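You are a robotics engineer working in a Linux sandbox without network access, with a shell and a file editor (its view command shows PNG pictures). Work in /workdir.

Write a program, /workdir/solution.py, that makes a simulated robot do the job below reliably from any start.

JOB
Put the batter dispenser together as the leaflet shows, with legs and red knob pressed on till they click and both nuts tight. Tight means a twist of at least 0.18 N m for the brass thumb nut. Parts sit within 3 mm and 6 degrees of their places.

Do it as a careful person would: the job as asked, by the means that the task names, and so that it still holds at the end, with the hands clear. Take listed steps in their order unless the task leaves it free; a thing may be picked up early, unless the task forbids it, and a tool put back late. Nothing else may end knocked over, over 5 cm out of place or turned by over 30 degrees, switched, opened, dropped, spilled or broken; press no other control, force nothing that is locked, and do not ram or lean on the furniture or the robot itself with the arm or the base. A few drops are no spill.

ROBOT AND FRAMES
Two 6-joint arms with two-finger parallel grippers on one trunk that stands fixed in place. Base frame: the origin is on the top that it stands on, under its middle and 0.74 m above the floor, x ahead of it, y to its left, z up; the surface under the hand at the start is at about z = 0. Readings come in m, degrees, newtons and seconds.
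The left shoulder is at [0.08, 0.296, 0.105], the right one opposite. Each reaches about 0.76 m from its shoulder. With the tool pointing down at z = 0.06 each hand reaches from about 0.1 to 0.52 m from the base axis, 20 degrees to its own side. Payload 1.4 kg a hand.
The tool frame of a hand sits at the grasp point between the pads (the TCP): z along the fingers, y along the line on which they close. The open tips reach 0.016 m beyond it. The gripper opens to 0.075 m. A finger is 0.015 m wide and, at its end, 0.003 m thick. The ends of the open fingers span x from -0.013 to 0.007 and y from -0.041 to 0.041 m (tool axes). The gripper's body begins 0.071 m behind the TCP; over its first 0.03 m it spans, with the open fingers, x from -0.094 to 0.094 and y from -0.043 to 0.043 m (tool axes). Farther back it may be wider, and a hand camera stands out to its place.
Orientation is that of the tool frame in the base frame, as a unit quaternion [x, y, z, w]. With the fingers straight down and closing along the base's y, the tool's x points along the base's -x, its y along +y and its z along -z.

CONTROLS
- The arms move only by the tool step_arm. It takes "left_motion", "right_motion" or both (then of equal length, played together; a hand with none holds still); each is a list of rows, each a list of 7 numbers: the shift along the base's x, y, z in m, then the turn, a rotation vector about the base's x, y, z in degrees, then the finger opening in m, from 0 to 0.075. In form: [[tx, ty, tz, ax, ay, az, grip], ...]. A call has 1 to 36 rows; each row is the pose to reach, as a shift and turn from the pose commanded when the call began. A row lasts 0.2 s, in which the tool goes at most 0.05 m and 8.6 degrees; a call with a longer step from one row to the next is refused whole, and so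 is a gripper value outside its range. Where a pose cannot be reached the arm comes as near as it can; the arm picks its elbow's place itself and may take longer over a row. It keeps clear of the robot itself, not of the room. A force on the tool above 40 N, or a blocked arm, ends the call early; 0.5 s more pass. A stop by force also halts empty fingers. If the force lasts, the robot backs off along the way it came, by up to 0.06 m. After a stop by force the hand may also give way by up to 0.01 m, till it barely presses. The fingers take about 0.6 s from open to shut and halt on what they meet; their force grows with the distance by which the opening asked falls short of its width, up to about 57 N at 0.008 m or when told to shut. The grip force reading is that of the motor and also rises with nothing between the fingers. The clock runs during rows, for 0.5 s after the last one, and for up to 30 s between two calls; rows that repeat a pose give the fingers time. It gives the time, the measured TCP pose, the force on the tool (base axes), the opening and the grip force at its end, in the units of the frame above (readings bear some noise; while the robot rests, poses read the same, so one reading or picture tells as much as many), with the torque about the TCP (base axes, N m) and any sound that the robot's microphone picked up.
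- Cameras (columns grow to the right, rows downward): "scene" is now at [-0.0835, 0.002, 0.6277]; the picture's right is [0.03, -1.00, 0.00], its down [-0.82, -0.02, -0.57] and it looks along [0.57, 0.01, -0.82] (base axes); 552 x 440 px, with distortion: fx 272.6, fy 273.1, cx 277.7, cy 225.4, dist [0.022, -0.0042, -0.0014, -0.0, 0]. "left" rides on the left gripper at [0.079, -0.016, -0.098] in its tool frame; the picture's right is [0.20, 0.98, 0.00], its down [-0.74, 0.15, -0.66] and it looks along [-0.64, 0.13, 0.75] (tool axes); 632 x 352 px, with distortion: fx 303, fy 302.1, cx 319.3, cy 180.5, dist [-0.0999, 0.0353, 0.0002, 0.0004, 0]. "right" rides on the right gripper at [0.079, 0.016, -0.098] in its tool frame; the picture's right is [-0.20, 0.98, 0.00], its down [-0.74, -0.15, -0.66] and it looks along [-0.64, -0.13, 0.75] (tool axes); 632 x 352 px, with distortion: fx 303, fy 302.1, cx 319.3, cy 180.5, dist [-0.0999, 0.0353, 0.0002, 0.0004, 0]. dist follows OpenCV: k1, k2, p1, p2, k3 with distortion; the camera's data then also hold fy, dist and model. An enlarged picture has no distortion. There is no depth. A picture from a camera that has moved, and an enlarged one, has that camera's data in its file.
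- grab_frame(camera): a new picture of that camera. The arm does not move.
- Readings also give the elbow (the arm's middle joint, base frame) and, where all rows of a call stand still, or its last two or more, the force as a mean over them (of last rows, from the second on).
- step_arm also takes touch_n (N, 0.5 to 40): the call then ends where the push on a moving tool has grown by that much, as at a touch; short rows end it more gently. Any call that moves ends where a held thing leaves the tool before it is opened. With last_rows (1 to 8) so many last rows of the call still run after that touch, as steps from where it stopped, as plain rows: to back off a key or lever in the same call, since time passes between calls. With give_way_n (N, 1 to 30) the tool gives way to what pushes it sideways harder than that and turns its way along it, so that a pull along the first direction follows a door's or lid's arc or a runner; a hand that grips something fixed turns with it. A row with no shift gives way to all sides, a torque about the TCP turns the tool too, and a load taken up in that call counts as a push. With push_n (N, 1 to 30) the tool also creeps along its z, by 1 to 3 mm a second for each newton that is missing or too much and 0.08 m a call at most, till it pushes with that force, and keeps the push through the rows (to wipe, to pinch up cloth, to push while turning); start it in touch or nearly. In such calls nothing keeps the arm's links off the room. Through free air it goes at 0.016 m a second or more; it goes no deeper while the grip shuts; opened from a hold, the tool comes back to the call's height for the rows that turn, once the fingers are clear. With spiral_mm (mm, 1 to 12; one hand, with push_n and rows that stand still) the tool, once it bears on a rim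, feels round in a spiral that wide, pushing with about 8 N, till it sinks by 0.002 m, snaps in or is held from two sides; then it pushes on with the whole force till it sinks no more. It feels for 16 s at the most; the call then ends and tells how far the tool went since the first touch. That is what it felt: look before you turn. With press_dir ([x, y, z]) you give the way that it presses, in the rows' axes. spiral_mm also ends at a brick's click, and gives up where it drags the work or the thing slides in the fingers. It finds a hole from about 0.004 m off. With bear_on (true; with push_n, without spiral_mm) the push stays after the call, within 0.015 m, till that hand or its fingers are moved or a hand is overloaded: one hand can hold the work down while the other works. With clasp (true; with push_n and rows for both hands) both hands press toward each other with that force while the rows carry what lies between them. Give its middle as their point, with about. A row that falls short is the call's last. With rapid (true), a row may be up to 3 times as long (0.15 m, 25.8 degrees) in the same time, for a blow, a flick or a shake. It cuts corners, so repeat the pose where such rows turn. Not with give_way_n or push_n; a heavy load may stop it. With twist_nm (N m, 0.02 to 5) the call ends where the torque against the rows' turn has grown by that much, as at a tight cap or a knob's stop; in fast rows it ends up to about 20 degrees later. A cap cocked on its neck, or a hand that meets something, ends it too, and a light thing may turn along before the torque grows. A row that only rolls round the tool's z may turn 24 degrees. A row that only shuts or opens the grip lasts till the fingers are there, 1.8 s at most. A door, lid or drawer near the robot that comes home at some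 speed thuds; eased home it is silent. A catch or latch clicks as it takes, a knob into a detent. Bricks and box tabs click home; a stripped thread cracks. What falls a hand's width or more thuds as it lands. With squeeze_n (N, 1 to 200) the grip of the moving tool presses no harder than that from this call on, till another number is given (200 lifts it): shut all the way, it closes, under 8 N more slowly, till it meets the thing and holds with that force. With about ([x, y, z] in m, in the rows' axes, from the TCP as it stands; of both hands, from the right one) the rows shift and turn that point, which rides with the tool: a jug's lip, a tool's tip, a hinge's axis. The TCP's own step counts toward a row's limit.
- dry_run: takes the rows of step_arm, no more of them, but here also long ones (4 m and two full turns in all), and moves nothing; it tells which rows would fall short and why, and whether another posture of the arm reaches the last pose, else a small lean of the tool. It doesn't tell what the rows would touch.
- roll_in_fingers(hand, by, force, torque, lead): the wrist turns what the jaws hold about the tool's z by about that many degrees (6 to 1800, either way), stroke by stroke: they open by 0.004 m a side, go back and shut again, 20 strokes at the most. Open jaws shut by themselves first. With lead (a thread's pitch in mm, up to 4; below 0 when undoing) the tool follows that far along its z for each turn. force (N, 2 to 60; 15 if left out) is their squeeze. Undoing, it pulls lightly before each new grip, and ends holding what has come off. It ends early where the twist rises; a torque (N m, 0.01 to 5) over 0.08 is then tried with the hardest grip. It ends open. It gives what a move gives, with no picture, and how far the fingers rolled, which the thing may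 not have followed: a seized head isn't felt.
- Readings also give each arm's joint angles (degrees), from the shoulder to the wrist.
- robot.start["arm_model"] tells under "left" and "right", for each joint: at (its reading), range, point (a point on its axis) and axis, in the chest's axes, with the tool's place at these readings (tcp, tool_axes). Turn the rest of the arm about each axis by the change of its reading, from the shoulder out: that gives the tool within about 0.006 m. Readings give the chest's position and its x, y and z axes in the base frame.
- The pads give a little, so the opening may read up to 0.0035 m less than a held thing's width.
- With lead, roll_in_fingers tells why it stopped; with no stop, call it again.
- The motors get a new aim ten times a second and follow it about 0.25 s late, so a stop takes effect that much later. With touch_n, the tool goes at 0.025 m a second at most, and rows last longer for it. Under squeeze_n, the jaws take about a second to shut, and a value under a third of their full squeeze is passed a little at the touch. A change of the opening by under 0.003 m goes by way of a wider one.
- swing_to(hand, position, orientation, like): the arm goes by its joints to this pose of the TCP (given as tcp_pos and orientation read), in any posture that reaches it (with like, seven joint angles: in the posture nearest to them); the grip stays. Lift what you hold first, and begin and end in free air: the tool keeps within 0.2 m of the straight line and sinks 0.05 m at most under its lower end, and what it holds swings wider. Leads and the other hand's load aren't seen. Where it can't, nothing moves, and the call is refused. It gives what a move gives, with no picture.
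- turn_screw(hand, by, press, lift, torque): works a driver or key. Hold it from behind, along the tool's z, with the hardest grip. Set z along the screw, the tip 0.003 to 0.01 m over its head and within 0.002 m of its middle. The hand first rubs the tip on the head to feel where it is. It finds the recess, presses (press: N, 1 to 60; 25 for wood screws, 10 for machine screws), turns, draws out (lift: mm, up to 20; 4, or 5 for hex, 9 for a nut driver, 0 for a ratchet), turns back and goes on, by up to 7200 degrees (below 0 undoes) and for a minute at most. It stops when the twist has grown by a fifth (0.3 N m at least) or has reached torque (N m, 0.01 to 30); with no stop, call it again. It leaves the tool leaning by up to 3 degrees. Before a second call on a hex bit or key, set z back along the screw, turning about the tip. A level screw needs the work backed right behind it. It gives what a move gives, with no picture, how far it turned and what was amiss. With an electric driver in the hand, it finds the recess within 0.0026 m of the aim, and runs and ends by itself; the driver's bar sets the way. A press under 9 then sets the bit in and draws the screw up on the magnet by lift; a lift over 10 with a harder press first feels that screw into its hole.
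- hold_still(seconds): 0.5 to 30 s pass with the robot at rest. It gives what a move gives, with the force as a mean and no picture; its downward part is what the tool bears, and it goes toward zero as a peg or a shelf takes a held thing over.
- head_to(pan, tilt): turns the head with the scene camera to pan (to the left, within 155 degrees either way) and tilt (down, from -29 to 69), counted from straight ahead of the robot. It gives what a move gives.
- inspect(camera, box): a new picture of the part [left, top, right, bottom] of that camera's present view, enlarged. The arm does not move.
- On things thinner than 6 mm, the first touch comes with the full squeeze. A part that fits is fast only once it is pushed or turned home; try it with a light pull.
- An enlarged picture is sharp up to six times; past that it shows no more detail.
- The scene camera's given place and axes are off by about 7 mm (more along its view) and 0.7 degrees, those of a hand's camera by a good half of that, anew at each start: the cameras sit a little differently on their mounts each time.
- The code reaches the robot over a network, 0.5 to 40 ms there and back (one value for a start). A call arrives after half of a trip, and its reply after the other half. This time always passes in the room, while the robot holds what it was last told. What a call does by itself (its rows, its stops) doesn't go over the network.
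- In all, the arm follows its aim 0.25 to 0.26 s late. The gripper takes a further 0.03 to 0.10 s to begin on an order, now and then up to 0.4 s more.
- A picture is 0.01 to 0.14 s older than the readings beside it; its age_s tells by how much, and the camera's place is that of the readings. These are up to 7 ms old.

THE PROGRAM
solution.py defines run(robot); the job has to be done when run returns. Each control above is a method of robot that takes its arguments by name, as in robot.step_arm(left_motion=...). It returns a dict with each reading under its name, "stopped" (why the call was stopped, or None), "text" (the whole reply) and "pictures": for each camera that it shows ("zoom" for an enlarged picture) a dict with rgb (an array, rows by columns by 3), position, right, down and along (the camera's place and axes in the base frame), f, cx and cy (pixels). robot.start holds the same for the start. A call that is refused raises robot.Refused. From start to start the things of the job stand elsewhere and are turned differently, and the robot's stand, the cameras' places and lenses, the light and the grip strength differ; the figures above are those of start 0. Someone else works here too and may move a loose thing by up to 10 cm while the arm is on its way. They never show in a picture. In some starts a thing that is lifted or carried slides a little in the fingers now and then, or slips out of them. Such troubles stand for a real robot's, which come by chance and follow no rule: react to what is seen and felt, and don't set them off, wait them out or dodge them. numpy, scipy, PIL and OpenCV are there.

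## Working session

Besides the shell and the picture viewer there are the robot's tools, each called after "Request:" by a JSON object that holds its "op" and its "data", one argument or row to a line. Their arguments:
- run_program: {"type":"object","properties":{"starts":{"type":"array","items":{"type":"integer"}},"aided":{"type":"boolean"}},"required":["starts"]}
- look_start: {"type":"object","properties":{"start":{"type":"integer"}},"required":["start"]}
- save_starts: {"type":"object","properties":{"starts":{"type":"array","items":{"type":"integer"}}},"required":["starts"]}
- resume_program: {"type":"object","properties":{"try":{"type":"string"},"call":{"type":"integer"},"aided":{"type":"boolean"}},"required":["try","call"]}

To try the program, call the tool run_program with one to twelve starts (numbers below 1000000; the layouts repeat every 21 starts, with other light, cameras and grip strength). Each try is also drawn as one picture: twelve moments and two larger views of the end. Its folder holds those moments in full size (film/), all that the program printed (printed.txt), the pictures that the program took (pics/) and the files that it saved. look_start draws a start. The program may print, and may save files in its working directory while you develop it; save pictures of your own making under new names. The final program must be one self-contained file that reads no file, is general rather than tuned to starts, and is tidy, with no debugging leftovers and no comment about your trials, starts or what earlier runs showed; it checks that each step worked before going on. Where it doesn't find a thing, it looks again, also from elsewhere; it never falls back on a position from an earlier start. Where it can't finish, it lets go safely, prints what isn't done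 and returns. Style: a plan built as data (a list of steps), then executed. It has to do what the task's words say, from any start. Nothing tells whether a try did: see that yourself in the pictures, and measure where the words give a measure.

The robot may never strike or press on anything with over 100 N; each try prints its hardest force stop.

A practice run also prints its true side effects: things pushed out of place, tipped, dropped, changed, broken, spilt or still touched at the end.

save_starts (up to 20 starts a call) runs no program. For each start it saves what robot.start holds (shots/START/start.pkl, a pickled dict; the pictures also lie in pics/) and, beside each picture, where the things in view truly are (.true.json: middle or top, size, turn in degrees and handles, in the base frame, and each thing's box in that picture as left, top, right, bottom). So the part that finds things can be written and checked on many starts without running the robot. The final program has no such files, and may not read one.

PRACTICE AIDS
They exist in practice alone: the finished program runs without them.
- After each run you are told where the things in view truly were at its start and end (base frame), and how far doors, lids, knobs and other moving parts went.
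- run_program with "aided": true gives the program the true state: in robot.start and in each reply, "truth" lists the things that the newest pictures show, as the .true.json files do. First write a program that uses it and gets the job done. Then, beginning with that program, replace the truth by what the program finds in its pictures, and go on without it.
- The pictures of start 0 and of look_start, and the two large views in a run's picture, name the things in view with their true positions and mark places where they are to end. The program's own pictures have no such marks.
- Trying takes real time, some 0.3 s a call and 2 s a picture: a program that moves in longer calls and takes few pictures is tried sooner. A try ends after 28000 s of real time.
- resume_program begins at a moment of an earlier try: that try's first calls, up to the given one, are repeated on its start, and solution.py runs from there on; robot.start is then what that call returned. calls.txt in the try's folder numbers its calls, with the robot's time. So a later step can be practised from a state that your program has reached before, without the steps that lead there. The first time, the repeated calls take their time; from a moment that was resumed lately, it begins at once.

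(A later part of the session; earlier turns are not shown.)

```bash
cd /workdir && grep -v "reply grab\|checkp" runs/026_start16/log.txt | cut -c1-190 | sed 's/a-r//; s/\[0\.//g'
```

```text
[595 897s]    see 246 right nut 0.50 177 (0.4 0.1 -0.3 0.1 0.1 -0.0)
[600 902s] grip  F(0.8 -0.6 0.2) M(0.10 0.01 -0.02) (-0.3 0.2 2.1) w24.7 gf 57.6 3.0
[602 903s] 8.0  F(1.4 1.2 3.9) M(-0.11 0.01 0.08) (0.6 -0.3 0.4) w24.7 lag (-0.2 -0.4 -0.8) -4.0 (318, 0.062, 0.137], 3.0, 0) 
[604 904s] 16.0  F(2.5 2.2 2.5) M(-0.03 0.00 0.09) (-0.5 -0.1 -0.1) w24.7 lag (-0.1 -0.4 -0.5) -12.0 (318, 0.062, 0.137], 3.0, 0) 
[606 906s] 24.0  F(2.6 1.2 3.5) M(0.07 0.06 0.06) (-0.8 0.1 -0.1) w24.7 lag (-0.2 -0.4 -0.6) -20.0 (318, 0.062, 0.137], 3.0, 0) 
[608 907s] 32.0  F(0.8 0.3 2.9) M(0.00 0.01 0.08) (-1.2 0.4 -0.2) w24.7 lag (-0.2 -0.3 -0.3) -28.0 (318, 0.062, 0.137], 3.0, 0) 
[610 908s] 40.0  F(-0.3 -2.5 0.2) M(0.10 0.00 0.10) (-1.8 0.9 -0.0) w24.7 lag (-0.3 -0.3 -0.2) -36.0 (318, 0.062, 0.137], 3.0, 0) 
[612 910s] 48.0  F(0.7 0.7 2.3) M(-0.07 0.15 0.13) (-2.2 0.9 -0.3) w24.7 lag (-0.3 -0.1 -0.3) -44.0 (318, 0.062, 0.137], 3.0, 0) 
[614 911s] 56.0  F(0.8 0.6 2.0) M(0.09 0.15 0.21) (-2.6 1.6 -0.7) w24.7 lag (-0.3 0.0 -0.5) -52.0 (318, 0.062, 0.137], 2.0, 0) 
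[616 913s] 64.0  F(0.5 -2.7 0.7) M(0.08 0.08 0.20) (-3.1 2.5 -0.6) w24.7 lag (-0.4 0.1 -1.1) -59.0 (318, 0.061, 0.137], 2.0, 0) 
[618 914s] 72.0  F(2.2 3.5 4.8) M(0.05 0.17 0.32) (-2.9 2.7 -1.3) w24.7 lag (-0.0 0.3 -1.5) -67.0 (317, 0.061, 0.138], 2.0, 0) 
[620 916s] 80.0  F(0.0 -8.1 0.0) M(0.21 0.06 0.49) (-3.2 2.9 -0.7) w24.6 lag (0.4 0.6 -1.6) -74.0 (317, 0.061, 0.138], 2.0, 1) 
[622 918s] 88.0  F(0.0 -11.0 0.3) M(0.18 0.08 0.67) (-3.2 3.6 -0.7) w24.4 lag (0.6 0.4 -1.6) -74.0 (317, 0.061, 0.138], 2.0, 0) 
[625 923s]    see 247 right nut 0.59 138 (-4.3 -1.2 -0.4 0.1 -0.0 0.0)
[632 930s] grip  F(-1.7 -2.2 -0.2) M(0.08 -0.04 0.05) (-0.5 0.8 1.1) w24.2 gf 58.0 -72.0
[634 931s] 8.0  F(3.7 1.5 1.7) M(-0.13 0.22 0.40) (-2.7 -0.1 -1.3) w24.2 lag (-0.8 0.0 -1.6) -78.0 (316, 0.061, 0.137], 2.0, 0) 
[636 932s] 16.0  F(6.2 2.7 5.7) M(-0.16 0.19 0.81) (-3.4 -0.0 -1.5) w24.4 lag (-1.0 0.6 -2.4) -84.0 (316, 0.061, 0.138], 2.0, 0) 
[638 934s] 24.0  F(6.7 3.6 5.2) M(-0.11 0.13 0.70) (-3.7 1.3 -1.8) w24.4 lag (-0.5 1.3 -2.5) -85.0 (316, 0.061, 0.138], 2.0, 0) 
[640 935s] 32.0  F(0.9 -2.0 -1.2) M(-0.02 0.15 0.50) (-4.5 0.1 -1.6) w24.5 lag (-0.3 1.2 -2.1) -85.0 (317, 0.061, 0.137], 2.0, 0) 
[642 936s] 40.0  F(4.0 3.0 3.9) M(-0.15 0.01 0.73) (-5.1 -0.7 -2.3) w24.7 lag (-0.5 1.8 -3.2) -86.0 (316, 0.061, 0.137], 2.0, 0) 
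[644 938s] 48.0  F(1.3 -4.1 0.2) M(-0.01 -0.06 0.54) (-5.2 1.3 -1.6) w24.6 lag (0.2 1.7 -1.8) -86.0 (317, 0.061, 0.137], 2.0, 0) 
[646 939s] 56.0  F(-0.4 -8.4 0.0) M(0.13 0.09 0.67) (-5.0 2.6 -1.5) w24.4 lag (0.3 1.2 -2.0) -87.0 (317, 0.061, 0.137], 2.0, 0) 
[648 941s] 64.0  F(5.2 3.6 6.0) M(-0.11 0.17 0.86) (-5.0 2.7 -2.1) w24.2 lag (0.6 1.4 -2.8) -87.0 (316, 0.061, 0.138], 2.0, 0) 
[650 943s] 72.0  F(2.4 -3.9 -0.2) M(0.08 0.05 0.51) (-4.3 3.9 -1.8) w24.4 lag (0.6 1.0 -1.9) -88.0 (317, 0.061, 0.138], 2.0, 0) 
[652 944s] 80.0  F(1.5 -5.5 -0.6) M(0.12 0.10 0.61) (-3.6 4.4 -1.9) w24.5 lag (0.8 0.6 -2.1) -88.0 (317, 0.061, 0.138], 2.0, 0) 
[654 946s] 88.0  F(2.0 -4.1 -0.9) M(0.11 0.07 0.60) (-2.9 4.4 -2.5) w24.7 lag (1.1 0.7 -2.5) -89.0 (317, 0.061, 0.138], 2.0, 1) 
[655 947s]    reply step_arm None {'right hand out of reach, approached as far as the arm can': "row 1 (row 1: the arm can't take that pose from this posture; short by 0.0 m and 3.0 degrees)
[657 950s]    see 248 right nut 0.52 179 (2.2 1.3 1.0 0.1 0.1 0.0)
[664 957s] grip  F(1.0 0.9 0.5) M(0.02 -0.06 -0.01) (1.3 -4.7 8.1) w24.7 gf 58.3 -88.0
[666 959s] 8.0  F(2.7 1.5 1.9) M(0.00 0.03 0.39) (0.6 -5.1 5.9) w24.5 lag (-0.9 0.4 -1.4) -89.0 (317, 0.061, 0.137], 2.0, 0) 
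[668 960s] 16.0  F(3.9 3.1 2.5) M(-0.12 0.18 0.62) (-0.8 -6.1 5.8) w24.4 lag (-0.9 0.8 -2.3) -89.0 (317, 0.061, 0.137], 2.0, 0) 
[670 962s] 24.0  F(5.1 4.0 2.9) M(-0.05 -0.01 0.55) (-2.1 -6.0 5.5) w24.4 lag (-0.8 1.6 -2.2) -90.0 (317, 0.061, 0.137], 2.0, 0) 
[672 963s] 32.0  F(0.5 -5.4 -0.2) M(0.13 0.14 0.69) (-3.5 -5.8 5.9) w24.4 lag (-0.5 1.6 -1.6) -90.0 (317, 0.061, 0.137], 2.0, 0) 
[674 964s] 40.0  F(0.2 -6.5 0.3) M(0.06 0.00 0.68) (-4.0 -5.0 5.9) w24.6 lag (-0.2 1.9 -2.3) -90.0 (317, 0.061, 0.138], 2.0, 1) 
[676 966s] 48.0  F(1.9 -2.5 0.5) M(0.05 0.05 0.60) (-4.5 -3.3 5.6) w24.8 lag (0.5 2.0 -2.0) -91.0 (316, 0.061, 0.139], 2.0, 1) 
[678 967s] 56.0  F(1.7 -1.7 0.0) M(0.06 0.03 0.40) (-5.1 -2.9 5.3) w24.5 lag (0.4 1.7 -0.4) -91.0 (316, 0.061, 0.139], 2.0, 1) 
[680 969s] 64.0  F(2.9 -1.9 -0.1) M(0.05 0.01 0.69) (-6.3 -2.7 4.8) w24.4 lag (0.5 2.1 -1.9) -92.0 (316, 0.061, 0.139], 2.0, 2) 
[682 970s] 72.0  F(4.2 -0.4 0.6) M(0.01 0.09 0.60) (-5.7 -0.7 4.6) w24.4 lag (1.1 1.8 -1.4) -92.0 (316, 0.061, 0.14], 2.0, 2) 
[684 972s] 80.0  F(1.4 -7.2 -0.4) M(0.16 0.00 0.49) (-5.8 0.4 5.0) w24.4 lag (1.6 1.4 -0.8) -92.0 (316, 0.061, 0.14], 2.0, 2) 
[686 974s] 88.0  F(2.4 -5.0 -0.8) M(0.10 0.10 0.66) (-4.5 1.7 4.8) w24.6 lag (2.1 1.0 -1.6) -93.0 (316, 0.061, 0.141], 2.0, 3) 
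```

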